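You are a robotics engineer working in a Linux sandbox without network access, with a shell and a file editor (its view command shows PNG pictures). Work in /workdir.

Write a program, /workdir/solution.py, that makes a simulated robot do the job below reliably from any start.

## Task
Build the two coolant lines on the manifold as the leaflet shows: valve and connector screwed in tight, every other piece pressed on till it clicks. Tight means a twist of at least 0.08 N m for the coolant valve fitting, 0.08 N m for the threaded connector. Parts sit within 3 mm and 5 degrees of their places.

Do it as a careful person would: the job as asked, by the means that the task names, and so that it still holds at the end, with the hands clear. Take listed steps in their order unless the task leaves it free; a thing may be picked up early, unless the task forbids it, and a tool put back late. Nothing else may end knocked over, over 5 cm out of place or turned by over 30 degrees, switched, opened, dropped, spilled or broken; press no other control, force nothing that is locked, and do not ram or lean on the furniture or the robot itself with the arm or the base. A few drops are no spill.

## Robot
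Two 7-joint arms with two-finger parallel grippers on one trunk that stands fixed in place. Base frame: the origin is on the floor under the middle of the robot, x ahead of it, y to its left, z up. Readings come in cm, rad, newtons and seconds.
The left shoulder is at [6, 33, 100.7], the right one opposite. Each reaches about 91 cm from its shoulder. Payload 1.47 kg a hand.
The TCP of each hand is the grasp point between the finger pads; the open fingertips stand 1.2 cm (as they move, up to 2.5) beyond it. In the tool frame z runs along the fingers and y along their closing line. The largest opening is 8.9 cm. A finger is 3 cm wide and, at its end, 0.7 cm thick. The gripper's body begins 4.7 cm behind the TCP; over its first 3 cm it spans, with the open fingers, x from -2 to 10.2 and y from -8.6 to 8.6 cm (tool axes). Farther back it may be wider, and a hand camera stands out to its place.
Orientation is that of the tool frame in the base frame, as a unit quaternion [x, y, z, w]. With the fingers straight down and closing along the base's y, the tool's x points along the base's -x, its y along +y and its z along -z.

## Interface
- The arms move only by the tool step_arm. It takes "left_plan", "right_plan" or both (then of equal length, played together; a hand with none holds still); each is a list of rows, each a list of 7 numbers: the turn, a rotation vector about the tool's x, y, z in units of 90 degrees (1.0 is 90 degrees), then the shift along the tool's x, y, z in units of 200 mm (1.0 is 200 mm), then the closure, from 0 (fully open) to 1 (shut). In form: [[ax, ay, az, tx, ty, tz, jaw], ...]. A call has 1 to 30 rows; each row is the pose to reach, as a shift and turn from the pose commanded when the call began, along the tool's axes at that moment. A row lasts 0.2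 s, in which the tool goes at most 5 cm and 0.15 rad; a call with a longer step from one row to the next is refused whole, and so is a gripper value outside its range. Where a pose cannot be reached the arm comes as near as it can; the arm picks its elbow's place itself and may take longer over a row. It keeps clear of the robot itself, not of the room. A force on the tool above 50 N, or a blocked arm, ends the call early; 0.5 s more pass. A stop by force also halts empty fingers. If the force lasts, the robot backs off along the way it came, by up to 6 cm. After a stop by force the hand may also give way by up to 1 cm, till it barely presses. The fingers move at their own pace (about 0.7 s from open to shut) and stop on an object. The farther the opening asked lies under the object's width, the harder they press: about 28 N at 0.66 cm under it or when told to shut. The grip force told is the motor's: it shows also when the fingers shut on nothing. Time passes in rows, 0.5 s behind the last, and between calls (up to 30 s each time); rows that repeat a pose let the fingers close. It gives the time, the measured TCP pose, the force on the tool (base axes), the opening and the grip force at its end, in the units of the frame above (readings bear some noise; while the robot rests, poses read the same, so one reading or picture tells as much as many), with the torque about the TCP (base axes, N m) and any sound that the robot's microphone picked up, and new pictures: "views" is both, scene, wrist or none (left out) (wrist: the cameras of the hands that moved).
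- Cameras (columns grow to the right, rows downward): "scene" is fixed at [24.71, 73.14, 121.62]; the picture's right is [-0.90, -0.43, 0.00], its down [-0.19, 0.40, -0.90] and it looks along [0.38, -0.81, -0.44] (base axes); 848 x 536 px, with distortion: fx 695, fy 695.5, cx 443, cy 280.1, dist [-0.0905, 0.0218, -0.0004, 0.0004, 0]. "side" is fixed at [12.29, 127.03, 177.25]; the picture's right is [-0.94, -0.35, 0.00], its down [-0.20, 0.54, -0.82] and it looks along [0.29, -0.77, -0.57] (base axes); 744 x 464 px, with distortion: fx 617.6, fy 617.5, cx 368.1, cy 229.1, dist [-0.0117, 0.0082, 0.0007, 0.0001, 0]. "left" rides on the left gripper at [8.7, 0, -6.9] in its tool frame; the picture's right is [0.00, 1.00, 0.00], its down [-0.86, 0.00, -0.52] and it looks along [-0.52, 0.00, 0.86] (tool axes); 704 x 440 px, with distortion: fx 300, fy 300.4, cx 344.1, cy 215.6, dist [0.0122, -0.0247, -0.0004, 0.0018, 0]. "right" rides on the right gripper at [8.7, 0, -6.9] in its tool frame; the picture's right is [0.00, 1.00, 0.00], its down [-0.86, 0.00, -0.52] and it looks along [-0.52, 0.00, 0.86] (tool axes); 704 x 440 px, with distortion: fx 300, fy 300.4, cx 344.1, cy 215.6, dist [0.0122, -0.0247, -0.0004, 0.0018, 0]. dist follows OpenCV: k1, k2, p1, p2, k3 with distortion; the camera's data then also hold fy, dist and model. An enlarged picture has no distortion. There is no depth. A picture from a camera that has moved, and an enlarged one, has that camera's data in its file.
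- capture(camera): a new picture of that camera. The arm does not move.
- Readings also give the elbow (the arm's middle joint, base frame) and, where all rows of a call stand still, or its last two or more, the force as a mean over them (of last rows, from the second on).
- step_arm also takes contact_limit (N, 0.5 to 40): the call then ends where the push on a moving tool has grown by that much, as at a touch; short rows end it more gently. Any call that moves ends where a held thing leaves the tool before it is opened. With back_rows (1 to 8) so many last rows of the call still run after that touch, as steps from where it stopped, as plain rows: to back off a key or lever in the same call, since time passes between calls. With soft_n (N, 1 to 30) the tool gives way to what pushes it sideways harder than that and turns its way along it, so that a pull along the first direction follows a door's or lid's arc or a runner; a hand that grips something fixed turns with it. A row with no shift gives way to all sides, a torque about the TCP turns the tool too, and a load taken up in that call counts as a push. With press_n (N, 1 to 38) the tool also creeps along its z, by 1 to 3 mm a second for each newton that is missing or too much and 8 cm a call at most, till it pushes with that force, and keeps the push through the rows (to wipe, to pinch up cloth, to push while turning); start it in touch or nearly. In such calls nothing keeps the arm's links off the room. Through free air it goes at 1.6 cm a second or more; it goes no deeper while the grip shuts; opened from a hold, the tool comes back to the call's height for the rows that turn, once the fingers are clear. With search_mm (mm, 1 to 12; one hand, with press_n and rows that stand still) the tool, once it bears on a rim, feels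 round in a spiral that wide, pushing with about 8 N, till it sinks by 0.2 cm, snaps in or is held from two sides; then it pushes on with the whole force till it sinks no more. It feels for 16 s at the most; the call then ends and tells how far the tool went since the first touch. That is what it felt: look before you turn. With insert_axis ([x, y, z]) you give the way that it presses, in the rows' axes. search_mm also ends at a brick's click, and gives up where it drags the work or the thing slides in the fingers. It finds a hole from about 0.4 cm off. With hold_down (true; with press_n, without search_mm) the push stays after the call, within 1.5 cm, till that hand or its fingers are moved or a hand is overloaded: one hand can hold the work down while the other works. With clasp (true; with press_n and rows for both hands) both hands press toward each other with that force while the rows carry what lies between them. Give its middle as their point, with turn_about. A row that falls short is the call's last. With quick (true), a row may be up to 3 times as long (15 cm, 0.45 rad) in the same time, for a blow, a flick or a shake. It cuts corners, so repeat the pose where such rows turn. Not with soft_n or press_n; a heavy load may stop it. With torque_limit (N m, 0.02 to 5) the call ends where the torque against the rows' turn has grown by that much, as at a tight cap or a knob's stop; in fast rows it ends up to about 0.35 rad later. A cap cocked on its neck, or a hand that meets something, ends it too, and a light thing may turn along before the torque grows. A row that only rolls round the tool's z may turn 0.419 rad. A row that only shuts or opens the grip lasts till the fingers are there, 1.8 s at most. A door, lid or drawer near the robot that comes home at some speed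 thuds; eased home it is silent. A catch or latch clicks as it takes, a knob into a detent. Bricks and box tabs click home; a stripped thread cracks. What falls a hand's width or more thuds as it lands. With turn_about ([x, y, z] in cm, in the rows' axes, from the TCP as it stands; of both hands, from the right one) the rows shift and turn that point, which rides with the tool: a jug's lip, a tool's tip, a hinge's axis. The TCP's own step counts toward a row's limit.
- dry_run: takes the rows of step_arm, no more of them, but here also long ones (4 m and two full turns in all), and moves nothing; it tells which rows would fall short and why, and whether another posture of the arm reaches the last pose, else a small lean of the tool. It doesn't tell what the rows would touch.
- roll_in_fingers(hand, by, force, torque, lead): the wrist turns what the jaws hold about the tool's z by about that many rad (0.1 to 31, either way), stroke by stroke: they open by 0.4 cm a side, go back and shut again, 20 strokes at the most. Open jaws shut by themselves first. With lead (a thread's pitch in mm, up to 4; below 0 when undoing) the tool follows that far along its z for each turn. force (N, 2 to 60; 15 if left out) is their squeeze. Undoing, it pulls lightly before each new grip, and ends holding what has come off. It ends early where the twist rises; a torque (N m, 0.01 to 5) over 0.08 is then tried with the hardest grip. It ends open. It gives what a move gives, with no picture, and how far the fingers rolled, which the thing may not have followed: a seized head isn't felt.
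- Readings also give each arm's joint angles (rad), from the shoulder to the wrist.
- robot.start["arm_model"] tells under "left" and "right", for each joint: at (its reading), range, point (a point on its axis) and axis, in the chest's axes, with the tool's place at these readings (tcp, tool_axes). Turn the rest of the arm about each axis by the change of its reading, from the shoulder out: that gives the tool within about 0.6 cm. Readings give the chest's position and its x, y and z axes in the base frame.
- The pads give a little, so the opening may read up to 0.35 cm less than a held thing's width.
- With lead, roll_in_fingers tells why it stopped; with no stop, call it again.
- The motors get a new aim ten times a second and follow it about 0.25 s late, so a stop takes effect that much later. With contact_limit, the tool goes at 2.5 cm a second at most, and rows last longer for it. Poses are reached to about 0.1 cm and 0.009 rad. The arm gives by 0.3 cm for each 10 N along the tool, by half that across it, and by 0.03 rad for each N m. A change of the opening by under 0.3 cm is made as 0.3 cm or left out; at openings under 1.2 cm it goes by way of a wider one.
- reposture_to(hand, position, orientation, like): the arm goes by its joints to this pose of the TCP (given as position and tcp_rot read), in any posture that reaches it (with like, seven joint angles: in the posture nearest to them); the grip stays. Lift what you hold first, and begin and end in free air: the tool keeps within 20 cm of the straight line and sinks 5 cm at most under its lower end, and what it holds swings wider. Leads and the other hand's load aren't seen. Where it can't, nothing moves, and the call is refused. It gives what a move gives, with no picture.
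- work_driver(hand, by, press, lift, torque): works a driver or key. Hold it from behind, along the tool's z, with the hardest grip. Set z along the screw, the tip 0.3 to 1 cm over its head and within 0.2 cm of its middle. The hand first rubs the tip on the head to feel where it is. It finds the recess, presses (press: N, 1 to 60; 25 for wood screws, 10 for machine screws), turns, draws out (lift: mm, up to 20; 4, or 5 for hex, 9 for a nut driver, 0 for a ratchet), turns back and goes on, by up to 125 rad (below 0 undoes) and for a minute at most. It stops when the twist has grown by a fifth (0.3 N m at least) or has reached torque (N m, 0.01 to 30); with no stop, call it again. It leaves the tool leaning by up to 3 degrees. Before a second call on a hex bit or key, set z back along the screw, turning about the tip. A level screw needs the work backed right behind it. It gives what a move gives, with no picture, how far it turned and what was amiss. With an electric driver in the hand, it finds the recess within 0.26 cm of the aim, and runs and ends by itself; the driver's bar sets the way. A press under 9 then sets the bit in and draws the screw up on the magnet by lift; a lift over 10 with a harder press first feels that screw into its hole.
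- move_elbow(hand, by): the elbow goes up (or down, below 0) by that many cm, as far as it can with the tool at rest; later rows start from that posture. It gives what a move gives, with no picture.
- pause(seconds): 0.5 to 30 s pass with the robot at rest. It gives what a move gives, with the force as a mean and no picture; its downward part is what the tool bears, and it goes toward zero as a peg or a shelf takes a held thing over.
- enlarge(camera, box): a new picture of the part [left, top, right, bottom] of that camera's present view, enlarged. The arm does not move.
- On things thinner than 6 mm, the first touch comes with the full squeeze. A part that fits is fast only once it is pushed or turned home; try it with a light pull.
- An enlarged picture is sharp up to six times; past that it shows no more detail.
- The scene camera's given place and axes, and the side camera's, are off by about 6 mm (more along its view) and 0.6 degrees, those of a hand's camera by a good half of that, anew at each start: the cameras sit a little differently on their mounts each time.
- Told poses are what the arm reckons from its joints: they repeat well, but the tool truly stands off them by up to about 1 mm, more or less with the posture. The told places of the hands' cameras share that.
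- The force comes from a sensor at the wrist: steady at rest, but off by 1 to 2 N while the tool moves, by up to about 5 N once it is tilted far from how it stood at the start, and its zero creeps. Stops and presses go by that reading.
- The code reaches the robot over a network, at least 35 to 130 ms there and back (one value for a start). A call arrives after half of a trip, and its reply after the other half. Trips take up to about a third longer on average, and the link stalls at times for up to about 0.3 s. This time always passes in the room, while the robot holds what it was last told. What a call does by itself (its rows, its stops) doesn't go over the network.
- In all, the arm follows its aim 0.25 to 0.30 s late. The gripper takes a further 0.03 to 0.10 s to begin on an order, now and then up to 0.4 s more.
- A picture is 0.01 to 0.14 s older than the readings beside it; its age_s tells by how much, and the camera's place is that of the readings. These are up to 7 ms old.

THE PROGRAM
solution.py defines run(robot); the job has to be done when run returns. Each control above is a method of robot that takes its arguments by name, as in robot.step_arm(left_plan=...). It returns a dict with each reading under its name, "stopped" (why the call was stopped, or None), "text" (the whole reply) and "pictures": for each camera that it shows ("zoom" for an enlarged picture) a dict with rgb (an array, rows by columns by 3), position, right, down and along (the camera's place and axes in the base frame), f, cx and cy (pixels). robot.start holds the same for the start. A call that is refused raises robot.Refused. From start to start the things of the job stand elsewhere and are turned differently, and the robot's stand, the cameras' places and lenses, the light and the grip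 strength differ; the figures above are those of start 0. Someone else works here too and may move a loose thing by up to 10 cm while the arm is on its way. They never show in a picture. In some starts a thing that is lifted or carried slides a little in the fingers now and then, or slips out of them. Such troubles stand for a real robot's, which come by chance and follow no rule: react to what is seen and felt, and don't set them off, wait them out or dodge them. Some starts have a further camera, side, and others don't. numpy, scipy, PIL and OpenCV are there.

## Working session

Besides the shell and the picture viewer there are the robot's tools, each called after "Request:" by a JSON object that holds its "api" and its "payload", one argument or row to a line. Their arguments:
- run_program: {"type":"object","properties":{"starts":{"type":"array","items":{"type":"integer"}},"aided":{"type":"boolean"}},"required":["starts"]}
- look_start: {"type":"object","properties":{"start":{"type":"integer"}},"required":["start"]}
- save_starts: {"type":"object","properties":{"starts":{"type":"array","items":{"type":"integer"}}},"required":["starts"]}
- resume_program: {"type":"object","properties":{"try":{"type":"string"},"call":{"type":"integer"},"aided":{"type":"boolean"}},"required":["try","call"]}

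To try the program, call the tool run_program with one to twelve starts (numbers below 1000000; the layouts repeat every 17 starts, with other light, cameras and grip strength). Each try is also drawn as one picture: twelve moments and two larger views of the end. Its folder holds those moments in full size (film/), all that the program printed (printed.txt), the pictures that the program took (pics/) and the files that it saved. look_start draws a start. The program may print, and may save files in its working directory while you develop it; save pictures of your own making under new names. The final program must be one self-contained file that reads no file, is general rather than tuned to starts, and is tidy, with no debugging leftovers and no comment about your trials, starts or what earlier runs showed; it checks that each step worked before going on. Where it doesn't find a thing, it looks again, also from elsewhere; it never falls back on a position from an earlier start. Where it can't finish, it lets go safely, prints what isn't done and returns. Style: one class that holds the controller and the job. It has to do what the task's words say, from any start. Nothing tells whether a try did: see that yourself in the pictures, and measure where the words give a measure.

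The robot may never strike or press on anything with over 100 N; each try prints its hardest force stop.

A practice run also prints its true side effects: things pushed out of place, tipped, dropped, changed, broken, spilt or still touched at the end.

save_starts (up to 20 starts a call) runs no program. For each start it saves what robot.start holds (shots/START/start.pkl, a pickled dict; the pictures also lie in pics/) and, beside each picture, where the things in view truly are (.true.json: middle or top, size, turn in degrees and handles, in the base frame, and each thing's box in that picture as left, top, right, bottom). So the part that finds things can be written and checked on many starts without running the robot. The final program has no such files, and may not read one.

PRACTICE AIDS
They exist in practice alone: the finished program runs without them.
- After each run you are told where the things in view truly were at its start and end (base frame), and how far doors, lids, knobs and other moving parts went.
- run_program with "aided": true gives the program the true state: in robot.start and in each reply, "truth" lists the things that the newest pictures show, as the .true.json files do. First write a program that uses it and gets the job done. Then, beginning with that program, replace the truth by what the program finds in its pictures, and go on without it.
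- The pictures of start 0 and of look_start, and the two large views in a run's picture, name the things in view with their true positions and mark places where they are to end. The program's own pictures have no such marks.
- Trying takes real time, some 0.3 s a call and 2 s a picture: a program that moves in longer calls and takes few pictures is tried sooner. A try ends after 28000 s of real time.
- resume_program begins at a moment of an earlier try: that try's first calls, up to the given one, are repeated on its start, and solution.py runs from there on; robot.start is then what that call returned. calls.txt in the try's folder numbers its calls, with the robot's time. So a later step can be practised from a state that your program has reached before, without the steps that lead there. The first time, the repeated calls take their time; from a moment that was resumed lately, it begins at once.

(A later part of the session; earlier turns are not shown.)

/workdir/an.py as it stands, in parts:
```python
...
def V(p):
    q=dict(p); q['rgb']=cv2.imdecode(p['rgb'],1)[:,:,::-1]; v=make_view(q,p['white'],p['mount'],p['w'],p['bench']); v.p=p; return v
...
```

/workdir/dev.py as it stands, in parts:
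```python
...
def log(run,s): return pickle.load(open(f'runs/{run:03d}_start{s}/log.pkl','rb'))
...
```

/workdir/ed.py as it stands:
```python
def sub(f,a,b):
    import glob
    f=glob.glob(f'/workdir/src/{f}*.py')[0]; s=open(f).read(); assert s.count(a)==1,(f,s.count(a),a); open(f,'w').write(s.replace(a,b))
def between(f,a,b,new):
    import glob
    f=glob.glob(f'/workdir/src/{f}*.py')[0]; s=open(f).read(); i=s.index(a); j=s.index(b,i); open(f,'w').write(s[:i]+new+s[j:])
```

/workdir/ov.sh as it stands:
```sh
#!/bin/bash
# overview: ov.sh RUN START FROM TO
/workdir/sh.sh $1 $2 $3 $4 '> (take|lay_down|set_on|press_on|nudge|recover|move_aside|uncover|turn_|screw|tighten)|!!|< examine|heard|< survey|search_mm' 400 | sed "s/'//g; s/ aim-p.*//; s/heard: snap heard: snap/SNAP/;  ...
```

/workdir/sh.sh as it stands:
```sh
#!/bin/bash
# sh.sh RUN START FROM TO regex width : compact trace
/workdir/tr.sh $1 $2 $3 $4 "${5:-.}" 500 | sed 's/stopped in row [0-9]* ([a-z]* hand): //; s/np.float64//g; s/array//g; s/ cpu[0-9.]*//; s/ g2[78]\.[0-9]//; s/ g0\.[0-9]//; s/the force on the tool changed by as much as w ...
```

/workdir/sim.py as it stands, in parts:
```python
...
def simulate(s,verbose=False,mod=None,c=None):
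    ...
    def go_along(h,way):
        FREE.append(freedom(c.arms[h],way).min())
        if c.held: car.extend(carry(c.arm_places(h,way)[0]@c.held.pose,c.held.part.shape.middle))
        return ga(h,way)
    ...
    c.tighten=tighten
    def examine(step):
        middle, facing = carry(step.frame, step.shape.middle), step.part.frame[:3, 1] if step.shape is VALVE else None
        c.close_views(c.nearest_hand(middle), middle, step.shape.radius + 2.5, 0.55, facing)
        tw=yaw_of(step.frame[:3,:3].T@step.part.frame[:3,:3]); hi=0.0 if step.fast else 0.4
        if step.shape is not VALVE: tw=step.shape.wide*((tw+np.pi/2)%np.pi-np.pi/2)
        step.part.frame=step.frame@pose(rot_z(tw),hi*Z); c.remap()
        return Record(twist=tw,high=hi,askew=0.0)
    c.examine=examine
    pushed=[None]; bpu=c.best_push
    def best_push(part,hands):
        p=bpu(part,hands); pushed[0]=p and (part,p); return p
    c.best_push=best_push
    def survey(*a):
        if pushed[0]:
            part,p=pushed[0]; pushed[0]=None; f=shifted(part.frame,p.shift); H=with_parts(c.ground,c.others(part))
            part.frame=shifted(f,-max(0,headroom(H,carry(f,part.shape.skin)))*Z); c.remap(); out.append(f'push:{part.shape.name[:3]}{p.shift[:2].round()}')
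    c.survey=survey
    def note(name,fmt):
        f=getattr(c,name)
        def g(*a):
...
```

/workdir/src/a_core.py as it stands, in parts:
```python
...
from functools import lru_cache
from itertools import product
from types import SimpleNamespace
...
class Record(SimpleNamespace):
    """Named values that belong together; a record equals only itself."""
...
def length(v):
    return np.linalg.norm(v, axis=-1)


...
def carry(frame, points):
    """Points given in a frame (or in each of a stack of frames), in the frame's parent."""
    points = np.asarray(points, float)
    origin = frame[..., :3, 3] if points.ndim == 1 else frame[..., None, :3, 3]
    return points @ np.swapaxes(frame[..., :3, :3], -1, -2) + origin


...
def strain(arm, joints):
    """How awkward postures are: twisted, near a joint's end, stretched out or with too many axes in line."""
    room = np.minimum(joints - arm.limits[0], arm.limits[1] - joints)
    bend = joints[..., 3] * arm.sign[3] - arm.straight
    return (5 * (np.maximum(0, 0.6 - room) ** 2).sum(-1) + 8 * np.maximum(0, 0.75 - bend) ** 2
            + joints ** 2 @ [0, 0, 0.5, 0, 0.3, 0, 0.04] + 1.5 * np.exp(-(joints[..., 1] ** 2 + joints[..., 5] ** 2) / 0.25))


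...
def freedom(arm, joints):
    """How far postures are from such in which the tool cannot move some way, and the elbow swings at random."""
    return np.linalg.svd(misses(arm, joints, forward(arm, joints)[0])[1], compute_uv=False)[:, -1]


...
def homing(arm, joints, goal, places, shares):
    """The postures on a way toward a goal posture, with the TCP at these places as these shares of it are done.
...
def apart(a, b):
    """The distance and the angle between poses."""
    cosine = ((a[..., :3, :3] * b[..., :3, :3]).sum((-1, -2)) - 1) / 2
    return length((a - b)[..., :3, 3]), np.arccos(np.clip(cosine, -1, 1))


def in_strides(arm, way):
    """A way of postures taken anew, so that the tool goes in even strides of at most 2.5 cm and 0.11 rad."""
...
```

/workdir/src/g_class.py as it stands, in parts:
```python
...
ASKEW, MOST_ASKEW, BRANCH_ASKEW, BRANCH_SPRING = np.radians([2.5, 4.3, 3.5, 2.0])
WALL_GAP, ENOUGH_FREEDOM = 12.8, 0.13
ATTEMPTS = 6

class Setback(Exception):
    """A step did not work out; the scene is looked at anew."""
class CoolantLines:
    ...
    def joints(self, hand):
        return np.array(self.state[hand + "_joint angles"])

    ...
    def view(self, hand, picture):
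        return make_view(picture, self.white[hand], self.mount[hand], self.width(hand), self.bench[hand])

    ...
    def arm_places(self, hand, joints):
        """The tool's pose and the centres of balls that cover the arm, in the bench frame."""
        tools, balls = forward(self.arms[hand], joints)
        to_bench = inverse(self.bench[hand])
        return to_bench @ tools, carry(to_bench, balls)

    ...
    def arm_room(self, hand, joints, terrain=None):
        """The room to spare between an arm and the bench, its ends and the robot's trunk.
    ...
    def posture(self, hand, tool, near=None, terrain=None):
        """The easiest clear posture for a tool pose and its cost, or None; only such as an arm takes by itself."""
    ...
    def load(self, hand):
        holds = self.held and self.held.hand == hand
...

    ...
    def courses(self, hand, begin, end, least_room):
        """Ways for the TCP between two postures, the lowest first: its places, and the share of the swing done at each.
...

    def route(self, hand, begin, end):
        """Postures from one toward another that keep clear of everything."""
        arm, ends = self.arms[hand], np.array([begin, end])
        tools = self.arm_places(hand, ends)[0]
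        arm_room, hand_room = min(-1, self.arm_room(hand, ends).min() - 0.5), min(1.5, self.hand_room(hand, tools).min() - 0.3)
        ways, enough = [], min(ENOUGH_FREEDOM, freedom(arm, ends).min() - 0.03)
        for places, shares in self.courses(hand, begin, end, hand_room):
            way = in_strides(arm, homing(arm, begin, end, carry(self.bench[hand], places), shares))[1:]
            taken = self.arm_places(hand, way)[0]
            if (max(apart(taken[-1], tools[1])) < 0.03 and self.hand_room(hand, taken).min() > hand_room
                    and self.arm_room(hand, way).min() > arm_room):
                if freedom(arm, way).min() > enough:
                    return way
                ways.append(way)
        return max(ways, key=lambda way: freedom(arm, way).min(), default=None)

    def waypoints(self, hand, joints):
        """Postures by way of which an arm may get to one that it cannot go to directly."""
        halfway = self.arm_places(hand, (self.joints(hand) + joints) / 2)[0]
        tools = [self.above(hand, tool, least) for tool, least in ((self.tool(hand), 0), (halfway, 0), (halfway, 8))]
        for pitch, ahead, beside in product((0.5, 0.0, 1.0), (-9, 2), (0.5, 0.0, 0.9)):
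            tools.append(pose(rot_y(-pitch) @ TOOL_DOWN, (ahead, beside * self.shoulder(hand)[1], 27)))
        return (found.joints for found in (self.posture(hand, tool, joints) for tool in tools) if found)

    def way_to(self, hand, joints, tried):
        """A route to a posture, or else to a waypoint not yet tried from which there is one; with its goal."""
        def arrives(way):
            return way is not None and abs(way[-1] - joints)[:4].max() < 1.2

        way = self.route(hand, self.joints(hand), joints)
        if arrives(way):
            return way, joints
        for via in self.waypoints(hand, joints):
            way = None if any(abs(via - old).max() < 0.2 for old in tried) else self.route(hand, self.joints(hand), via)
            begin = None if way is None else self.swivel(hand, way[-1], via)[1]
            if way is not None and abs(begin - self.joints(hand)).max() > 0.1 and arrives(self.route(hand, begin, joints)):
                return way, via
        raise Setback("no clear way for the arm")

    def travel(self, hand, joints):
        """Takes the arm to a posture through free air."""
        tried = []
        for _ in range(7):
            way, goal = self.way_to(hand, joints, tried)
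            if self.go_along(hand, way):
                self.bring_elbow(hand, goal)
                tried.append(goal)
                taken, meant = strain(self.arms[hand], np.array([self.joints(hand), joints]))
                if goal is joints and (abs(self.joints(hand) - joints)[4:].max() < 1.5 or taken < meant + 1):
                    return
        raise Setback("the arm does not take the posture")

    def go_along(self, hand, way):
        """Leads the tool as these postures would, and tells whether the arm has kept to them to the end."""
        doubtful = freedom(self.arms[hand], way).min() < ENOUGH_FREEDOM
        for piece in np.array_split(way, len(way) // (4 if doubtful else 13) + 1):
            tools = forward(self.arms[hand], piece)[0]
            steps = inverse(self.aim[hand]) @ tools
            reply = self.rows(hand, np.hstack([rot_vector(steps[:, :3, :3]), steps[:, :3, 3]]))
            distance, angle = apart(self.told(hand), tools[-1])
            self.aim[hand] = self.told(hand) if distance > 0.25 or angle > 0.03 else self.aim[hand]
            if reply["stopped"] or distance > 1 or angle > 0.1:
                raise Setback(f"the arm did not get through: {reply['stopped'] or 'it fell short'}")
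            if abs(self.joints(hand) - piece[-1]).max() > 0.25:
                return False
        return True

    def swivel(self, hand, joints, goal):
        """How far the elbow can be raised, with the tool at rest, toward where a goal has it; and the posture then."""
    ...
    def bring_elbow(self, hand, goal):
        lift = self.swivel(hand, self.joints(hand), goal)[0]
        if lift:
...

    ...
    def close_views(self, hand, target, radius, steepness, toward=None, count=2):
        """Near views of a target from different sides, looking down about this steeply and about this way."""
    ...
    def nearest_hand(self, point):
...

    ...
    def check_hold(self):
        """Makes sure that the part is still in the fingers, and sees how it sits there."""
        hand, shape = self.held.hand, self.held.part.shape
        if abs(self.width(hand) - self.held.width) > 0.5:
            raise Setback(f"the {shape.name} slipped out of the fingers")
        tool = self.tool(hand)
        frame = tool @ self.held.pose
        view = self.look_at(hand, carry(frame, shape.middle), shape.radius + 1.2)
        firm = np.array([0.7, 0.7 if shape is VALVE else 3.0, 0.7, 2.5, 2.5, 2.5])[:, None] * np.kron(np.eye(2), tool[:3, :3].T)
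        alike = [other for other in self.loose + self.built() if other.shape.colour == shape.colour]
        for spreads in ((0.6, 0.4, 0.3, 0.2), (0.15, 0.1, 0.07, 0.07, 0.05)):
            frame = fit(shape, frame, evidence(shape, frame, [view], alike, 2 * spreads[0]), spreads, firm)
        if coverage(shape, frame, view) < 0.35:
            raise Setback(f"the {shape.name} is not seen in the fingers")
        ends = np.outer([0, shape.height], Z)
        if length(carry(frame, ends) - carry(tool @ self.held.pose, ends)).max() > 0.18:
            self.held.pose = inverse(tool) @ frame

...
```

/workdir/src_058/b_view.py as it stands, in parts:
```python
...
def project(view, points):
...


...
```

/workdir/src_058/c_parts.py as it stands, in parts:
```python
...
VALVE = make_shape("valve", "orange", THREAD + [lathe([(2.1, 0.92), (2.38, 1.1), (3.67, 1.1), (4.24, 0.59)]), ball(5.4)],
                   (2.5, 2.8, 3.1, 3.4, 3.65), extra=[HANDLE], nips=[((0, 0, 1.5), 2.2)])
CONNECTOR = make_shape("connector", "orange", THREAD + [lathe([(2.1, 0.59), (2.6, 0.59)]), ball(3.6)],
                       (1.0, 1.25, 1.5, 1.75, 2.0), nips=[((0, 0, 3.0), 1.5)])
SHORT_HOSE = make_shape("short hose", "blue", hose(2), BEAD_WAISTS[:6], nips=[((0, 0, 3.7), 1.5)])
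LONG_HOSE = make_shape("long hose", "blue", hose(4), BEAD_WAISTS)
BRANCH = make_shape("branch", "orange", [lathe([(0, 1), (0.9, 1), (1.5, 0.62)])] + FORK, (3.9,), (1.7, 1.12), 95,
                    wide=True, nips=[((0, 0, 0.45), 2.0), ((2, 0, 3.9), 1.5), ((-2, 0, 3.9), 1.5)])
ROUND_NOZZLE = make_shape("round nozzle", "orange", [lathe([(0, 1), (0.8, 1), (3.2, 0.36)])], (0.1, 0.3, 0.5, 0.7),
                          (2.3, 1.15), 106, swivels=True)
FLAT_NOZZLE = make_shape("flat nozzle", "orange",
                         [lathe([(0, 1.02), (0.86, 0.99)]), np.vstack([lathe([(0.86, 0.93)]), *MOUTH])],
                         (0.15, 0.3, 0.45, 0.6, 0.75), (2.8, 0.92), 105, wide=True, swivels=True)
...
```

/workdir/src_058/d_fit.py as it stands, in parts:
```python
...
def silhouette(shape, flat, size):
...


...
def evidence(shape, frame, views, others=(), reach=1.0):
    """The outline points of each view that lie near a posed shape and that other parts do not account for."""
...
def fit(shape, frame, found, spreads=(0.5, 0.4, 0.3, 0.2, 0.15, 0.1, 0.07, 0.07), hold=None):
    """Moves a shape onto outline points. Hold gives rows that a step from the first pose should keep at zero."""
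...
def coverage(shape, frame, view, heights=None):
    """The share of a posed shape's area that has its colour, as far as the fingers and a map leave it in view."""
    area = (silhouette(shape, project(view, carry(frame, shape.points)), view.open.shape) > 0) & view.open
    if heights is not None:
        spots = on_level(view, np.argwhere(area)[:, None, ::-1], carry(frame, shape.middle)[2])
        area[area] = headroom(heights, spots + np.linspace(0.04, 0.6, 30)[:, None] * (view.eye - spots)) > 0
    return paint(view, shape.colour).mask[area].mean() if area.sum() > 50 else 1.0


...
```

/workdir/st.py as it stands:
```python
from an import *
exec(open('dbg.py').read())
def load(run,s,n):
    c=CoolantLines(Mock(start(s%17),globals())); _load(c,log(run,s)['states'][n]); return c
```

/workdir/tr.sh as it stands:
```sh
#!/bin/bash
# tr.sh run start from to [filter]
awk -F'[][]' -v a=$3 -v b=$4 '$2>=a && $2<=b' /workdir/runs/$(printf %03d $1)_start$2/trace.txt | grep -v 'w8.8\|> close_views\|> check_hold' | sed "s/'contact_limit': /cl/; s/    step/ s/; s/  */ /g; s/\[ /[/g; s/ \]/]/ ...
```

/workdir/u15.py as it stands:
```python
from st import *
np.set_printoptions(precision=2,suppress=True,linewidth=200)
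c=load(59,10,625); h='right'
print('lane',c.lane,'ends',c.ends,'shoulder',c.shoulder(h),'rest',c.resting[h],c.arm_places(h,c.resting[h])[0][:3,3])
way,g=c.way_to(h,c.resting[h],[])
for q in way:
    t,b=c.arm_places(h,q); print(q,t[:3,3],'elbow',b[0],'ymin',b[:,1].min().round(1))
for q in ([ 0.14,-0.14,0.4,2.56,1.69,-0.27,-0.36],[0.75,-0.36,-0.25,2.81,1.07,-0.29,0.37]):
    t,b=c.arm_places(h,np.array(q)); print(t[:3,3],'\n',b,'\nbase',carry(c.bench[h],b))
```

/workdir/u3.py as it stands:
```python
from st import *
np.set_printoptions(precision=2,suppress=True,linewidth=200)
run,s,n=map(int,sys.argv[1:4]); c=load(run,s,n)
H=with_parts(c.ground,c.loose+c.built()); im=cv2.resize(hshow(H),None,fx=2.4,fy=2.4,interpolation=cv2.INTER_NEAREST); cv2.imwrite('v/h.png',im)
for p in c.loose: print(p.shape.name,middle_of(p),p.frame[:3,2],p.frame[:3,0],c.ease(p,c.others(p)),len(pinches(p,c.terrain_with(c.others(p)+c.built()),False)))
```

```bash
cd /workdir && cat > e24.py <<'E'
from ed import *
between('g','    def route(self, hand, begin, end):','    def waypoints(self','''    def route(self, hand, begin, end):
        """Postures from one toward another that keep clear of everything, and farther where the elbow may swing."""
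        def rooms(joints):
            room = self.arm_room(hand, joints)
            return np.array([room.min(), (room - 7 * (freedom(arm, joints) < 0.07)).min()])

        arm, ends = self.arms[hand], np.array([begin, end])
        tools = self.arm_places(hand, ends)[0]
        arm_rooms, hand_room = np.minimum(-1, rooms(ends) - 0.5), min(1.5, self.hand_room(hand, tools).min() - 0.3)
        for places, shares in self.courses(hand, begin, end, hand_room):
            way = in_strides(arm, homing(arm, begin, end, carry(self.bench[hand], places), shares))[1:]
            taken = self.arm_places(hand, way)[0]
            if (max(apart(taken[-1], tools[1])) < 0.03 and self.hand_room(hand, taken).min() > hand_room
                    and all(rooms(way) > arm_rooms)):
                return way
        return None

''')
sub('g','''        doubtful = freedom(self.arms[hand], way).min() < ENOUGH_FREEDOM
        for piece in np.array_split(way, len(way) // (4 if doubtful else 13) + 1):
''','''        effort = np.cumsum(np.where(freedom(self.arms[hand], way) < 0.13, 4, 1))
        for piece in np.split(way, 1 + np.flatnonzero(np.diff(effort * (effort[-1] // 13 + 1) // (effort[-1] + 1)))):
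''')
sub('g','''WALL_GAP, ENOUGH_FREEDOM = 12.8, 0.13
''','''WALL_GAP = 13.5
''')
E
python e24.py; python - <<'E'
s=open('/workdir/sim.py').read()
s=s.replace("    c.examine=examine\n","    c.examine=examine\n    def bt(step):\n        m=carry(step.frame,4.5*Z); c.close_views(c.nearest_hand(m),m,6.5,0.7); return 0.0\n    c.branch_twist=bt\n")
open('/workdir/sim.py','w').write(s)
E
export OMP_NUM_THREADS=1 OPENBLAS_NUM_THREADS=1; python u15.py | head -34 | awk 'NR%4==1' | cut -c1-130; timeout 560 python sim.py '[10,4,7,1,9,6,0,13]' | cut -c1-220
```

```text
lane (np.float64(-41.2), np.float64(64.2)) ends [-54.  77.] shoulder [-60.92 -38.24  28.72] rest [ 0.02 -0.4   0.1   2.19  0.04  1
[ 0.38  0.6   0.36  2.09  1.32 -0.9  -0.21] [ -6.99 -21.16  13.81] elbow [-42.47 -28.82  50.08] ymin -28.8
[ 0.17  0.37  0.46  2.15  1.11 -0.5   0.07] [ -3.5  -17.31  20.23] elbow [-46.48 -33.4   54.29] ymin -33.4
[ 0.15  0.25  0.35  2.02  1.05 -0.02  0.26] [ -0.37 -13.71  27.15] elbow [-49.19 -34.6   55.83] ymin -34.6
[ 0.04 -0.06  0.27  2.25  0.89  0.37  0.54] [ -7.78 -19.58  28.96] elbow [-57.74 -36.71  58.27] ymin -36.7
[-0.09 -0.22  0.29  2.25  0.46  0.74  1.11] [-13.31 -23.9   30.26] elbow [-62.24 -36.64  58.41] ymin -36.6
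[-0.18 -0.21  0.36  2.08  0.14  1.15  1.56] [-17.62 -27.38  31.26] elbow [-61.81 -36.19  58.4 ] ymin -36.2
[-0.21 -0.41  0.29  2.19  0.12  1.35  1.53] [-24.93 -33.19  33.  ] elbow [-67.6  -35.32  57.57] ymin -35.3
 [-46.65 -28.27  51.79]
10 OK  rows3427 cpu112 y-41.3 free[0.01, 0.02, 0.03, 0.03, 0.03, 0.04] carry n294 high86 front7 push:bra[-0. -8.] mv:bra mv:val push:con[ 3. -7.] mv:lon VAL CON SHO BRA ROU ROU LON FLA BRA ROU ROU FLA
 4 OK  rows3401 cpu76 y-38.6 free[0.0, 0.0, 0.01, 0.01, 0.01, 0.01] carry n381 high168 front21 mv:bra mv:rou mv:rou mv:con mv:val VAL CON SHO BRA ROU ROU LON FLA BRA ROU ROU FLA
 7 OK  rows3208 cpu67 y-38.9 free[0.0, 0.01, 0.02, 0.02, 0.02, 0.03] carry n307 high129 front22 mv:bra mv:rou mv:rou mv:con mv:sho VAL CON SHO BRA ROU ROU LON FLA BRA ROU ROU FLA
 1 OK  rows3282 cpu86 y-41.5 free[0.03, 0.03, 0.04, 0.07, 0.07, 0.08] carry n320 high92 front9 mv:bra mv:fla mv:rou mv:rou mv:sho VAL CON SHO BRA ROU ROU LON FLA BRA ROU ROU FLA
 9 OK  rows3235 cpu72 y-37.8 free[0.01, 0.01, 0.02, 0.02, 0.02, 0.03] carry n360 high117 front5 mv:fla mv:rou mv:rou mv:con mv:bra VAL CON SHO BRA ROU ROU LON FLA BRA ROU ROU FLA
 6 OK  rows3308 cpu73 y-38.6 free[0.01, 0.01, 0.01, 0.01, 0.02, 0.03] carry n317 high76 front7 push:bra[ 2. -2.] mv:bra mv:fla mv:rou mv:rou VAL CON SHO mv:bra BRA ROU ROU LON FLA BRA ROU ROU FLA
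 0 OK  rows3391 cpu69 y-40.6 free[0.02, 0.02, 0.02, 0.03, 0.05, 0.06] carry n395 high83 front27 mv:bra mv:fla mv:rou mv:sho mv:con VAL CON SHO BRA ROU ROU LON FLA BRA ROU ROU FLA
13 OK  rows3283 cpu58 y-39.3 free[0.04, 0.05, 0.05, 0.07, 0.07, 0.07] carry n327 high78 front4 mv:bra mv:rou mv:rou mv:val mv:con VAL CON SHO BRA ROU ROU LON FLA BRA ROU ROU FLA
```

```bash
cd /workdir && ./ov.sh 59 3 290 345 120; ./sh.sh 59 3 333 339 . 170 | sed 's/ n[0-9]* q.*//'; ./ov.sh 59 3 560 640 120;  ./sh.sh 59 3 626 635 . 170 | sed 's/ n[0-9]* q.*//'; ./ov.sh 59 19 440 512 120;  ./sh.sh 59 19 503 511 . 170 | sed 's/ n[0-9]* q.*//'
```

```text
[290] > lay_down 
[297] > move_aside branch
[297] > take branch
[315] > lay_down 
[323] > move_aside round nozzle
[323] > take round nozzle
[338] !! Setback: the hand was held up on its way.
[338] > recover 
[333] s r p[13.09 0.36 13.25] F[-0.7 0.1 0.3] Tz-0.04 w3.23 aim-p[-0. -0.04 0.03]
[334] s r {cl8} p[13.05 0.37 5.13] F[-0.7 0.4 1.] Tz-0.04 w3.23 aim-p[0.04 -0.05 0.03]
[335] s r {cl3} p[13.05 0.24 2.92] F[-0.7 0.3 0.9] Tz-0.04 w3.23 aim-p[0.04 0.08 0.04]
[336] s r p[13.05 0.24 2.92] F[-0.7 0.3 0.6] Tz-0.03 w1.96 aim-p[0.04 0.08 0.04]
[337] s r {cl8} p[13.06 0.21 4.38] F[-0.8 0.5 0.4] Tz-0.06 w1.96 aim-p[-0.01 0.03 0.04]
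[338] s r {cl8} p[13.07 0.2 7.03] F[-1.1 0.3 0.5] Tz-0.05 w0.0 g21.1 the held thing left the tool aim-p[0. 0. 0.]
[338] !! Setback: the hand was held up on its way.
[338] > recover 
[339] s r p[13.07 0.2 7.05] F[-0.8 0.4 0.5] Tz-0.04 w0.8 aim-p[0. 0. -0.02]
[571] > tighten valve
[601] < examine valve {0.607, aside: 0.071, high: 0.056, tilt: 0.006, twist: 0.043
[601] > turn_valve_on valve
[618] < examine valve {0.674, aside: 0.063, high: 0.086, tilt: 0.015, twist: -0.018
[618] > take connector
[634] !! Setback: the fingers did not close on the connector.
[634] > recover 
[628] go r n32 p[8.34 -3.36 8.26] q[0.28 1.08 0.12 0.84 -0.21 1.37 -0.58] dq0.01
[630] s r p[8.37 -3.42 8.24] F[-1.4 0.5 0.5] Tz0.03 w3.4 aim-p[-0.1 0.1 0.08]
[631] s r {cl8} p[8.27 -3.44 4.91] F[-1.4 0.6 0.9] Tz0.03 w3.4 aim-p[-0. 0.12 0.11]
[632] s r {cl8} p[8.33 -3.3 5.01] F[-1.3 0.5 0.7] Tz0.02 w3.4 aim-p[-0.06 -0.02 0.01]
[633] s r {cl3} p[8.21 -3.29 2.86] F[-0.9 0.9 0.6] Tz0.02 w3.4 aim-p[0.06 -0.03 -0.04]
[634] s r p[8.2 -3.29 2.86] F[-1. 0.9 0.6] Tz0.03 w0.0 g22.1 aim-p[0.07 -0.03 -0.04]
[634] !! Setback: the fingers did not close on the connector.
[634] > recover 
[635] s r p[8.2 -3.29 2.86] F[-0.9 0.8 0.6] Tz0.02 w0.8 aim-p[0.07 -0.03 -0.04]
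[450] > tighten valve
[475] < examine valve {0.503, aside: 0.056, high: 0.129, tilt: 0.013, twist: 0.13
[475] > turn_valve_on valve
[492] < examine valve {0.628, aside: 0.08, high: 0.109, tilt: 0.002, twist: -0.005
[492] > take connector
[510] !! Setback: the fingers did not close on the connector.
[510] > recover 
[505] go r n30 p[10.43 -20.55 9.39] q[0.19 0.94 0.09 1.07 -0.27 1.19 -1.24] dq0.02
[507] s r p[10.46 -20.55 9.43] F[-1.7 0.41 -0.6] Tz0.05 w3.43 aim-p[-0.08 0.01 -0.04]
[508] s r {cl8} p[10.42 -20.57 5.01] F[-1.4 0.2 -0.2] Tz0.04 w3.43 aim-p[-0.04 0.03 0.01]
[509] s r {cl3} p[10.41 -20.55 2.84] F[-2. 0.31 0.] Tz0.06 w3.43 aim-p[-0.03 0.01 -0.02]
[510] s r p[10.41 -20.55 2.84] F[-1.5 0.4 -0.4] Tz0.05 w0.0 g20.4 aim-p[-0.03 0.01 -0.02]
[510] !! Setback: the fingers did not close on the connector.
[510] > recover 
[511] s r p[10.41 -20.55 2.84] F[-1.6 0.31 -0.5] Tz0.05 w0.81 aim-p[-0.03 0.01 -0.02]
```

```bash
cd /workdir && cat > u18.py <<'E'
from st import *
r,s,name,a,b=int(sys.argv[1]),int(sys.argv[2]),sys.argv[3],int(sys.argv[4]),int(sys.argv[5])
last=None
for p in log(r,s)['pics']:
    if a<=p['n']<=b:
        v=[(t['centre'],t['yaw'],t['tilt']) for t in p['truth'] or [] if name in t['name']]
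        if v and v!=last: print(p['n'],p['tag'][-30:],v); last=v
E
python u18.py 59 3 connector 560 700; python u18.py 59 19 connector 480 560; python u18.py 59 18 flat 820 900; ./sh.sh 59 18 838 853 . 170 | sed 's/ n[0-9]* q.*//'; python an.py 59 18 | tr ' ' '\n' | grep -E ':c8[45][0-9]:' | tr '\n' ' '
```

```text
597 carry_out/examine/close_views [([69.7, -14.0, 73.0], 147.0, 90)]
640 recover/survey [([74.5, -12.1, 73.0], 124.0, 90)]
698 out/move_aside/take/check_hold [([74.6, -12.0, 78.0], 124.0, 89)]
489 carry_out/examine/close_views [([72.5, -21.3, 73.0], -180.0, 90)]
516 recover/survey [([72.2, -28.9, 73.0], -176.0, 90)]
823 carry_out/examine/close_views [([75.9, -7.6, 72.8], -91.0, 105)]
846 carry_out/take/check_hold [([75.9, -7.5, 77.9], -89.0, 104)]
852 carry_out/set_on/check_hold [([67.0, 8.7, 90.3], 83.0, 1)]
866 recover/survey [([76.0, -7.5, 72.8], -89.0, 105)]
[839] s r p[10.66 -12.8 8.35] F[-0.7 -0.1 -0.1] Tz-0.01 w3.25 aim-p[0.06 0.01 0.12]
[840] s r {cl8} p[10.6 -12.78 5.06] F[-0.8 -0.1 -0.1] Tz0.01 w3.25 aim-p[0.12 -0. 0.11]
[841] s r {cl8} p[10.74 -12.83 5.17] F[-1. 0. -0.2] Tz0.0 w3.25 aim-p[-0.02 0.05 -0.]
[842] s r {cl3} p[10.75 -12.77 2.99] F[-0.8 -0.1 -0.1] Tz0.0 w3.25 aim-p[-0.03 -0.02 -0.02]
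[843] s r p[10.75 -12.77 3.] F[-0.9 0. 0.1] Tz0.0 w1.99 aim-p[-0.03 -0.02 -0.03]
[844] s r {cl8} p[10.75 -12.74 4.51] F[-0.9 -0.1 -0.2] Tz0.0 w1.99 aim-p[0. -0.03 -0.01]
[845] s r {cl8} p[10.74 -12.73 8.01] F[-0.8 -0.1 -0.3] Tz0.0 w1.99 aim-p[0.01 -0.01 0.]
[846] < check_hold axis[-1. 0. -0.09] x[0. 1. 0.] foot[-0.7 0. 1.46]
[846] > set_on flat nozzle
[849] go r n33 p[-1.5 3.49 18.52] q[0.61 1.3 0.62 1.16 0.72 -1.34 2.23] dq0.01
[850] elbow 2.0 moved0.05 q[0.79 1.2 0.25 1.21 0.97 -1.2 2.4] dq0.13
[851] s r {cl8} p[-1.53 3.53 15.95] F[-1.1 0.2 0.2] Tz-0.04 w1.99 aim-p[0.02 0.07 -0.02]
[852] !! Setback: the flat nozzle is not seen in the fingers.
[852] > recover 
[853] s r {cl15} p[-1.56 3.54 18.49] F[-1. 0.2 0.1] Tz-0.03 w1.99 aim-p[0.03 -0.01 -0.01]
[853] > lay_down 
132:c846:check_ 133:c852:check_ 
```

```bash
cd /workdir && python an.py 59 18 '[132,133]' 2 600
```

```text
(no output)
```

View /workdir/v/a.png

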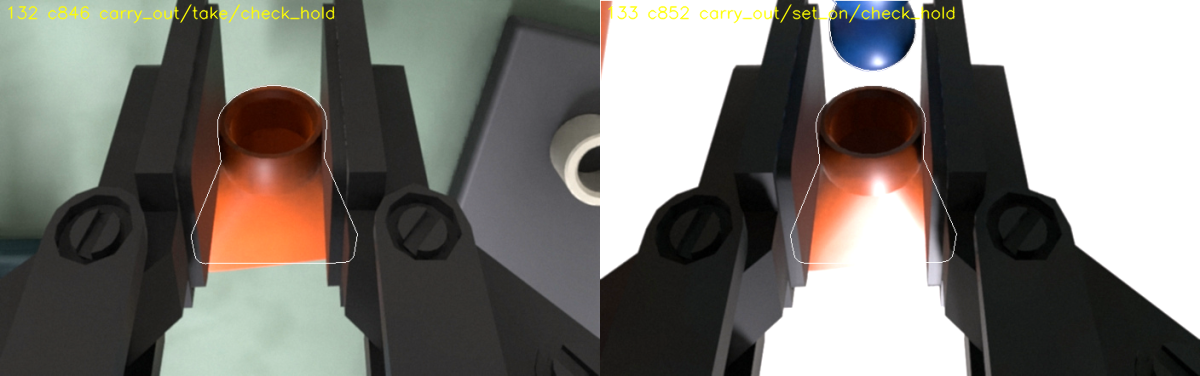

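```bash
cd /workdir && sed -n 1,75p src/b_view.py; ./sh.sh 59 23 150 200 . 190 | sed 's/ n[0-9]* q.*//' | grep -v "go r\|elbow" | tail -22; ./sh.sh 59 23 470 490 . 170
```

```text
# ---------------------------------------------------------------- pictures

def white_of(rgb):
    """The camera's colour cast and brightness, from the grey of floor and walls and the green of the bench."""
    pixels = cv2.GaussianBlur(rgb.astype(np.float32), (0, 0), 1.5)[::4, ::4].reshape(-1, 3)
    pixels, white = pixels[pixels.mean(1) > 50], np.ones(3)
    for tolerance in (0.25, 0.12, 0.06, 0.06):
        seen = pixels / white
        grey = pixels[np.ptp(seen, axis=1) < tolerance * seen.mean(1)]
        white = np.median(grey / grey.mean(1, keepdims=True), 0) if len(grey) else white
    seen = pixels / white
    bench = seen[is_bench(seen), 1]
    return white * np.median(bench if len(bench) else seen[:, 1]) / 100


def is_bench(rgb):
    r, g, b = np.moveaxis(rgb, -1, 0)
    return (g > 1.075 * r) & (g > 1.055 * b) & (g < 1.4 * r)


def is_teal(rgb):
    r, g, b = np.moveaxis(rgb, -1, 0)
    return (b > 1.2 * r) & (g > 1.1 * r) & (b > g) & (b < 1.35 * g)


def is_grey(rgb, darkest, lightest):
    light = rgb.mean(-1)
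    return (np.ptp(rgb, axis=-1) < 0.1 * light + 3) & (light > darkest) & (light < lightest) & ~is_bench(rgb)


def project(view, points):
    seen = carry(view.to_camera, points)
    return view.centre + view.focal * seen[..., :2] / np.maximum(seen[..., 2:], 0.5)


def rays(view, pixels):
    """The directions in which pixels look, with a depth of one."""
    flat = (np.asarray(pixels, float) - view.centre) / view.focal
    return np.concatenate([flat, np.ones_like(flat[..., :1])], -1) @ view.to_camera[:3, :3]


def on_level(view, pixels, height):
    ray = rays(view, pixels)
    return view.eye + ray * (height - view.eye[2]) / np.minimum(ray[..., 2:], -1e-3)


def sample(view, image, points):
    """An image's values where a grid of points appears in it; zero outside."""
    at = project(view, points).astype(np.float32)
    return cv2.remap(np.asarray(image, np.float32), at[..., 0], at[..., 1], cv2.INTER_LINEAR)


def mounted(view, mount):
    """Sets a view's camera from its told pose and the mount's error: a turn and a shift."""
    camera = view.told @ pose(rot(mount[:3]), mount[3:6])
    view.eye, view.to_camera = camera[:3, 3], inverse(camera)
    return view


def make_view(picture, white, mount, opening, bench):
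    rgb, focal, centre = picture["rgb"], picture["f"], np.array([picture["cx"], picture["cy"]])
    if "dist" in picture:
        lens = np.array([[focal, 0, centre[0]], [0, focal, centre[1]], [0, 0, 1]])
        rgb = cv2.undistort(rgb, lens, np.array(picture["dist"], float))
    axes = rot(rot_vector(np.array([picture["right"], picture["down"], picture["along"]]).T))
    view = mounted(Record(rgb=(rgb / white).astype(np.float32), told=inverse(bench) @ pose(axes, picture["position"]),
                          focal=focal, centre=centre, paints={}), mount)
    view.soft = cv2.GaussianBlur(view.rgb, (0, 0), 0.9)
    hidden = np.zeros(rgb.shape[:2], np.uint8)
    side, tip = opening / 2, fingertip(opening)
    for sign in (1, -1):
        for low, high in (((-1.8, side - 0.25, tip - 4.5), (1.8, side + 1.5, tip + 0.3)),
                          ((-1.8, side - 0.25, -5), (1.8, side + 3.5, tip - 3.7))):
            corners = carry(view.told @ inverse(CAMERA), np.array(list(product(*zip(low, high)))) * [1, sign, 1])
            cv2.fillConvexPoly(hidden, cv2.convexHull(project(view, corners).astype(np.int32)), 1)
[169] moving_pinch right merit1.99 val0.52 w3.69 d0.52 z[0.17 -0.03 -0.98] axis[-0.01 -1. 0.06] foot[0.85 1.79 1.88]
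[175] moving_pinch right merit1.82 val0.96 w3.75 d0.64 z[-0.49 0.09 -0.87] axis[0.05 -1. 0.08] foot[0.72 1.78 1.69]
[179] s r p[-5.06 -5.79 8.47] F[-0. 0.57 -0.9] Tz0.05 w4.62 aim-p[-0.05 -0. -0.]
[180] s r {cl8} p[-5.1 -5.81 5.13] F[0.21 0.5 -0.8] Tz0.05 w4.62 aim-p[-0. 0.02 0.04]
[181] s r {cl3} p[-5.09 -5.76 2.97] F[-0.07 0.49 -1.1] Tz0.05 w4.62 aim-p[-0.01 -0.03 -0.]
[182] s r p[-5.09 -5.77 2.99] F[0.14 0.42 -1.] Tz0.04 w3.63 aim-p[-0.02 -0.02 -0.02]
[183] s r {cl8} p[-5.09 -5.75 4.51] F[0.21 0.35 -1.2] Tz0.04 w3.63 aim-p[0.01 -0.02 -0.02]
[184] s r {cl8} p[-5.15 -5.74 7.99] F[-0.21 0.49 -1.3] Tz0.04 w3.63 aim-p[0.06 -0.01 0.02]
[185] < check_hold axis[0.05 -1. 0.08] x[-0.65 0.03 0.76] foot[0.72 1.78 1.72]
[185] > lay_down 
[185] !! Setback: no place to lay the flat nozzle down.
[185] > recover 
[186] s r {cl15} p[-5.12 -5.74 8.95] F[-0. 0.99 -1.3] Tz0.08 w3.63 aim-p[-0.04 0.01 0.04]
[186] > lay_down 
[190] s r {cl8} p[1.84 22.44 6.25] F[0.42 -0.28 -0.4] Tz0.06 w3.63 g26.8 aim-p[-0.18 0.08 -0.08]
[191] s r {cl8} p[1.67 22.61 6.17] F[0.57 0.28 -0.4] Tz0.07 w3.63 aim-p[-0.01 -0.09 -0.]
[192] s r {cl2.5} p[1.64 22.4 4.82] F[0.5 -0.21 -0.2] Tz0.07 w3.63 aim-p[0.03 0.11 0.05]
[193] s r p[1.62 22.4 4.81] F[0.5 -0.35 -0.3] Tz0.06 w4.51 aim-p[0.04 0.11 0.06]
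[194] s r {cl8} p[1.61 22.27 8.72] F[0.28 -0.28 -0.4] Tz0.04 w4.51 aim-p[0.01 0.13 0.09]
[195] s r {cl8} p[1.66 22.47 8.82] F[0.57 0.14 -0.7] Tz0.07 w4.51 aim-p[-0.04 -0.07 -0.01]
[196] s r {cl15} p[1.57 22.4 9.79] F[0.57 -0.28 -0.6] Tz0.05 w4.51 aim-p[0.1 0.07 0.03]
[196] > survey 
[470] elbow 0.0 moved0.04 q[-0.83 0.55 0.14 1.76 3.03 -0.67 0.07] dq2.77
[474] go r n42 p[-8.98 0.09 27.17] q[0.66 0.01 -0.24 2.04 2.58 -0.98 -1.63] dq0.09
[476] go r n18 p[2.08 0.08 27.08] q[0.8 0.27 -0.81 1.75 2.93 -0.87 -2.2] dq0.07
[477] elbow 0.0 moved0.05 q[0.8 0.27 -0.81 1.75 2.92 -0.87 -2.2] dq3.46
[480] go r n44 STRAYED p[12.86 -28.83 30.88] q[-0.29 0.26 -0.46 1.55 3.06 -1.05 -0.12] dq0.74
[483] go r n29 p[2.12 0.02 27.05] q[-0.37 0.56 0.45 1.26 2.91 -1.37 -2.29] dq0.09
[486] go r n73 STRAYED p[10.27 -20. 48.03] q[-0.37 -0.65 -0.12 2.36 2.54 0.01 -0.2] dq1.21
[486] !! Setback: the arm does not take the posture.
[486] > recover 
[487] > survey 
```

```bash
cd /workdir && ./sh.sh 59 23 440 500 . 150 | grep -v "^\[[0-9]*\] s r {" | head -50
```

```text
[441] s r p[0.03 3.58 7.65] F[0.5 -0.78 -0.2] Tz0.01 w2.18 aim-p[-0.01 -0.01 0.] n2 q[0.21 0.3 -0.23 2.21 0.12 0.64 0.55]
[442] s r p[0.03 3.57 7.65] F[0.57 -0.71 0.] Tz0.15 w2.18 aim-p[-0. -0. 0.] n6 q[0.23 0.3 -0.25 2.21 0.13 0.64 0.67]
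[443] s r p[0.03 3.57 7.65] F[0.36 -0.64 0.] Tz0.14 w2.18 aim-p[0. -0. 0.] n2 q[0.23 0.3 -0.25 2.21 0.13 0.64 0.67]
[444] s r p[0.03 3.57 7.65] F[0.21 -0.49 -0.2] Tz0.01 w3.55 aim-p[0. 0. 0.] n2 q[0.23 0.3 -0.25 2.21 0.13 0.64 0.67]
[445] > examine valve
[449] go r n30 p[0.83 7.25 12.45] q[0.26 0.4 0.02 1.97 -0.8 1.09 -1.66] dq0.02
[451] go r n11 p[1.09 0.11 12.52] q[-0.03 0.1 -0.18 2.77 -0.31 -0.44 -2.2] dq0.05
[452] < examine valve {'score': 0.438, 'aside': 0.054, 'high': 0.06, 'tilt': 0.011, 'twist': -0.001, 'askew': 0.011}
[452] > carry_out connector
[452] > take connector
[452] fitting_pinch right merit2.31 val2.28 w2.20 d0.53 z[0.17 0.02 -0.98] axis[0.98 0. -0.18] foot[-2.42 0. 2.27]
[457] go r n31 p[10.24 -26.86 11.25] q[-0.62 0.13 -0.11 2.31 0.03 0.7 -0.05] dq0.06
[460] go r n16 p[7.14 -30.23 8.73] q[-0.75 0.18 -0.15 2.91 -0.23 -0.65 -1.5] dq0.13
[461] fitting_pinch right merit2.29 val2.26 w2.20 d0.52 z[0.17 0.01 -0.98] axis[0.98 0. -0.18] foot[-2.42 0. 2.29]
[464] go r n31 p[10.94 -32.49 14.41] q[-1.8 -0.12 0.99 2.63 0.11 0.16 0.63] dq0.04
[469] go r n52 p[12.76 -26.47 8.59] q[-0.83 0.55 0.14 1.76 3.03 -0.67 0.07] dq0.08
[470] elbow 0.0 moved0.04 q[-0.83 0.55 0.14 1.76 3.03 -0.67 0.07] dq2.77
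[474] go r n42 p[-8.98 0.09 27.17] q[0.66 0.01 -0.24 2.04 2.58 -0.98 -1.63] dq0.09
[476] go r n18 p[2.08 0.08 27.08] q[0.8 0.27 -0.81 1.75 2.93 -0.87 -2.2] dq0.07
[477] elbow 0.0 moved0.05 q[0.8 0.27 -0.81 1.75 2.92 -0.87 -2.2] dq3.46
[480] go r n44 STRAYED p[12.86 -28.83 30.88] q[-0.29 0.26 -0.46 1.55 3.06 -1.05 -0.12] dq0.74
[483] go r n29 p[2.12 0.02 27.05] q[-0.37 0.56 0.45 1.26 2.91 -1.37 -2.29] dq0.09
[486] go r n73 STRAYED p[10.27 -20. 48.03] q[-0.37 -0.65 -0.12 2.36 2.54 0.01 -0.2] dq1.21
[486] !! Setback: the arm does not take the posture.
[486] > recover 
[487] > survey 
[491] go r n27 p[-6.94 -27.24 14.19] q[0.06 -0.04 0.08 2.83 2.02 -0.79 -1.31] dq0.01
[496] go r n20 p[-3.77 -28.95 18.93] q[-0.89 -0.51 0.11 2.69 0.07 0.96 -0.05] dq0.02
[500] go r n6 p[-0.18 -15.88 17.57] q[-0.76 -0.48 0.44 2.8 0.1 0.47 0.38] dq0.02
```

```bash
cd /workdir && cat > e25.py <<'E'
from ed import *
sub('g','''    def route(self, hand, begin, end):
        """Postures from one toward another that keep clear of everything, and farther where the elbow may swing."""''','''    def routes(self, hand, begin, end):
        """Ways of postures from one toward another that keep clear of everything, and farther where the elbow may swing."""''')
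sub('g','''                    and all(rooms(way) > arm_rooms)):
                return way
        return None
''','''                    and all(rooms(way) > arm_rooms)):
                yield way

    def as_good(self, hand, joints, goal):
        """Whether the wrist is bent about as in a goal posture, or no more awkwardly."""
        return abs(joints - goal)[4:].max() < 1.5 or strain(self.arms[hand], joints) < strain(self.arms[hand], goal) + 1

    def route(self, hand, begin, end):
        """A clear way by which the arm gets from one posture into about the other, or None."""
        return next((way for way in islice(self.routes(hand, begin, end), 5)
                     if abs(way[-1] - end)[:4].max() < 1.2 and self.as_good(hand, way[-1], end)), None)
''')
between('g','    def way_to(self, hand, joints, tried):','    def go_along(self','''    def way_to(self, hand, joints, tried):
        """A route to a posture, or else to a waypoint not yet tried from which there is one; with its goal."""
        here = self.joints(hand)
        way = self.route(hand, here, joints)
        if way is not None:
            return way, joints
        for via in self.waypoints(hand, joints):
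            way = None if any(abs(via - old).max() < 0.2 for old in tried) else next(self.routes(hand, here, via), None)
            begin = here if way is None else self.swivel(hand, way[-1], via)[1]
            if abs(begin - here).max() > 0.1 and self.route(hand, begin, joints) is not None:
                return way, via
        raise Setback("no clear way for the arm")

    def travel(self, hand, joints):
        """Takes the arm to a posture through free air."""
        tried = []
        for _ in range(7):
            way, goal = self.way_to(hand, joints, tried)
            if self.go_along(hand, way):
                self.bring_elbow(hand, goal)
                tried.append(goal)
                if goal is joints and self.as_good(hand, self.joints(hand), joints):
                    return
        raise Setback("the arm does not take the posture")

''')
sub('d','''    area = (silhouette(shape, project(view, carry(frame, shape.points)), view.open.shape) > 0) & view.open
''','''    area = (silhouette(shape, project(view, carry(frame, shape.points)), view.open.shape) > 0) & view.open & ~view.glare
''')
sub('d','''as far as the fingers and a map leave it in view."""''','''as far as fingers, glare and a map leave it in view."""''')
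sub('b','''focal=focal, centre=centre, paints={}), mount)''','''focal=focal, centre=centre, glare=(rgb.max(-1) > 248) & (rgb.min(-1) > 110), paints={}), mount)''')
E
python e25.py; grep -n "import" src/a_core.py; sed -i 's/^from itertools import product/from itertools import islice, product/' src/a_core.py; cat > u19.py <<'E'
from sim import *
np.set_printoptions(precision=2,suppress=True,linewidth=200)
c=load(59,23,452); h='right'
for q in ([-1.8,-0.12,0.99,2.63,0.11,0.16,0.63],[-0.83,0.55,0.14,1.76,3.03,-0.67,0.07],[-0.37,0.56,0.45,1.26,2.91,-1.37,-2.29]):
    c.state[h+'_joint angles']=q
    tool=c.arm_places(h,np.array([-0.83,0.55,0.14,1.76,3.03,-0.67,0.07]))[0]
    goal=c.posture(h,tool).joints; t=time.process_time()
    for g in (goal,c.resting[h]):
        try:
            way,gg=c.way_to(h,g,[]); print(len(way),gg is g,way[-1],g,time.process_time()-t)
        except Setback as e: print(e,time.process_time()-t)
P=log(59,18)['pics']
for i in (132,133):
    p=P[i]; print(coverage(FLAT_NOZZLE,p['tool']@p['held'][1],V(p)))
E
export OMP_NUM_THREADS=1 OPENBLAS_NUM_THREADS=1; python u19.py
```

```text
7:from functools import lru_cache
8:from itertools import product
9:from types import SimpleNamespace
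11:import cv2
12:import numpy as np
13:from scipy.optimize import least_squares
14:from scipy.spatial import ConvexHull
15:from scipy.spatial.transform import Rotation
17 False [-0.83 -0.89  0.97  2.55  0.45  0.86  0.6 ] [-0.08  0.25 -0.63  2.38  0.36  0.41  2.85] 11.750529292
14 True [-1.25 -0.59  0.79  2.15  0.41  1.44  0.89] [-0.32 -0.38  0.09  2.18  0.03  1.34  1.25] 11.838761171
24 True [ 0.36  0.43 -1.06  2.35  0.77  0.53  2.56] [-0.08  0.25 -0.63  2.38  0.36  0.41  2.85] 0.31804534399999973
37 True [-0.61 -0.4   0.33  2.17  0.13  1.35  1.16] [-0.32 -0.38  0.09  2.18  0.03  1.34  1.25] 0.46173959599999925
64 False [-0.37 -0.46  0.36  2.41  2.89 -0.81 -2.23] [-0.08  0.25 -0.63  2.38  0.36  0.41  2.85] 16.686758411
45 True [-0.49 -0.39  0.23  2.17  0.09  1.35  1.2 ] [-0.32 -0.38  0.09  2.18  0.03  1.34  1.25] 16.994951557
0.97269005
0.37063822
```

```bash
cd /workdir && sed -i 's/(rgb.min(-1) > 110)/(rgb.min(-1) > 80)/' src/b_view.py && sed -i 's/if coverage(shape, frame, view) < 0.35:/if coverage(shape, frame, view) < 0.3:/' src/g_class.py && cat > u20.py <<'E'
from st import *
np.set_printoptions(precision=2,suppress=True,linewidth=200)
SH={x.name:x for x in(VALVE,CONNECTOR,SHORT_HOSE,LONG_HOSE,BRANCH,ROUND_NOZZLE,FLAT_NOZZLE)}
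res=[]
for s in (9,10,3,7,18,19,21,22,23,25,29,30):
  for i,p in enumerate(log(59,s)['pics']):
    if 'check_hold' in p['tag']:
        shape=SH[p['held'][0]]; tool=p['tool']; f0=frame=tool@p['held'][1]; view=V(p)
        firm = np.array([0.7, 0.7 if shape is VALVE else 3.0, 0.7, 2.5, 2.5, 2.5])[:, None] * np.kron(np.eye(2), tool[:3, :3].T)
        alike=[Record(shape=SH[n],frame=f) for n,f in p['parts'] if SH[n].colour==shape.colour]
        for spreads in ((0.6, 0.4, 0.3, 0.2), (0.15, 0.1, 0.07, 0.07, 0.05)):
            frame = fit(shape, frame, evidence(shape, frame, [view], alike, 2 * spreads[0]), spreads, firm)
        ends = np.outer([0, shape.height], Z); d=length(carry(frame,ends)-carry(f0,ends)).max()
        area=(silhouette(shape, project(view, carry(frame, shape.points)), view.open.shape) > 0) & view.open
        res.append((s,i,p['n'],p['tag'].split('/')[-2],shape.name,round(float(coverage(shape,frame,view)),2),round(float(d),2),round(float(view.glare[area].mean()),2)))
print(len(res))
for r in res:
    if r[5]<0.7 or r[6]>0.18 or r[7]>0.05: print(r)
E
python u20.py; export OMP_NUM_THREADS=1 OPENBLAS_NUM_THREADS=1; (python sim.py '[4,6,7,9,0,1,2,3,5,8,10,11,12,13,14,15,16]' > v/simA.txt 2>&1 &)
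```

```text
268
(9, 58, 297, 'take', 'connector', 0.66, 0.03, 0.0)
(9, 117, 721, 'set_on', 'flat nozzle', 0.42, 0.06, 0.0)
(10, 152, 493, 'take', 'branch', 0.68, 0.48, 0.0)
(10, 299, 1160, 'take', 'short hose', 0.67, 0.23, 0.0)
(3, 124, 525, 'set_on', 'valve', 0.76, 0.28, 0.0)
(7, 31, 106, 'take', 'branch', 0.84, 0.69, 0.0)
(7, 135, 802, 'take', 'flat nozzle', 0.97, 0.04, 0.29)
(18, 110, 666, 'set_on', 'round nozzle', 0.62, 0.11, 0.0)
(18, 133, 852, 'set_on', 'flat nozzle', 0.37, 0.02, 0.16)
(18, 156, 931, 'set_on', 'flat nozzle', 0.55, 0.05, 0.04)
(21, 195, 927, 'take', 'round nozzle', 0.94, 0.22, 0.0)
(21, 234, 1110, 'set_on', 'flat nozzle', 0.95, 0.19, 0.0)
(22, 130, 550, 'take', 'valve', 0.68, 0.07, 0.0)
(25, 171, 925, 'set_on', 'flat nozzle', 0.95, 0.2, 0.01)
(29, 69, 290, 'take', 'valve', 0.69, 0.04, 0.0)
```

```bash
cd /workdir && sed -i 's/if coverage(shape, frame, view) < 0.3:/if coverage(shape, frame, view) < 0.25:/' src/g_class.py; python u18.py 59 10 branch 100 560 | cut -c1-110; ./sh.sh 59 10 139 470 'cl3|cl5|> nudge' 150 | sed 's/ aim-p.*//'; python u3.py 59 10 139 | head -2 | cut -c1-200
```

```text
102 survey [([82.6, 21.5, 73.1], -77.0, 86)]
164 nudge/survey [([82.1, 20.7, 73.2], -76.0, 85)]
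230 nudge/survey [([83.5, 16.9, 72.9], -22.0, 95)]
295 nudge/survey [([83.4, 12.8, 72.9], 27.0, 95)]
360 nudge/survey [([83.4, 10.0, 72.9], 27.0, 95)]
423 nudge/survey [([83.8, 1.6, 72.9], 9.0, 95)]
493 her/move_aside/take/check_hold [([83.0, 1.4, 80.0], -5.0, 93)]
505 gather/survey [([60.8, 20.3, 72.9], 79.0, 95)]
[139] > nudge branch
[156] s l {cl3} p[16.17 19.94 3.74] F[-0.3 -0.7 -1.1] Tz0.05 w0.0 g22.4
[157] s l {cl5} p[15.57 18.47 3.82] F[-0.2 -0.7 -1.1] Tz0.05 w0.0 g21.7 TOUCH
[206] > nudge branch
[223] s l {cl3} p[14.14 19.71 3.7] F[-0.4 -0.5 -1.] Tz0.05 w0.0 g22.6
[224] s l {cl5} p[14.11 14.25 3.67] F[-0.4 -0.5 -1.] Tz0.05 w0.0 g22.4
[271] > nudge branch
[288] s l {cl3} p[16.04 15.98 3.09] F[-0.2 -0.7 -0.7] Tz0.06 w0.0 g22.7
[289] s l {cl5} p[13.89 10.88 3.04] F[-0.1 -0.7 -0.9] Tz0.05 w0.0 g23.0
[337] > nudge branch
[352] s l {cl3} p[14.91 11.3 3.] F[-0.2 -0.9 -1.5] Tz0.1 w0.0 g22.7
[353] s l {cl5} p[14.88 8.3 3.02] F[-0.2 -0.8 -1.4] Tz0.1 w0.0 g22.4
[400] > nudge branch
[415] s l {cl3} p[14.96 8.27 2.97] F[-0.3 -1. -1.6] Tz0.11 w0.0 g22.6
[416] s l {cl5} p[14.96 -0.16 2.99] F[-0.4 -1. -1.7] Tz0.11 w0.0 g22.2
[463] > nudge branch
flat nozzle [ 12.45 -17.68   0.89] [-0.84  0.49 -0.24] [-0.5  -0.86  0.  ] 2.1291430000817226 12
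branch [15.64 16.3   1.12] [-0.97 -0.23  0.07] [ 0.21 -0.95 -0.24] -inf 0
```

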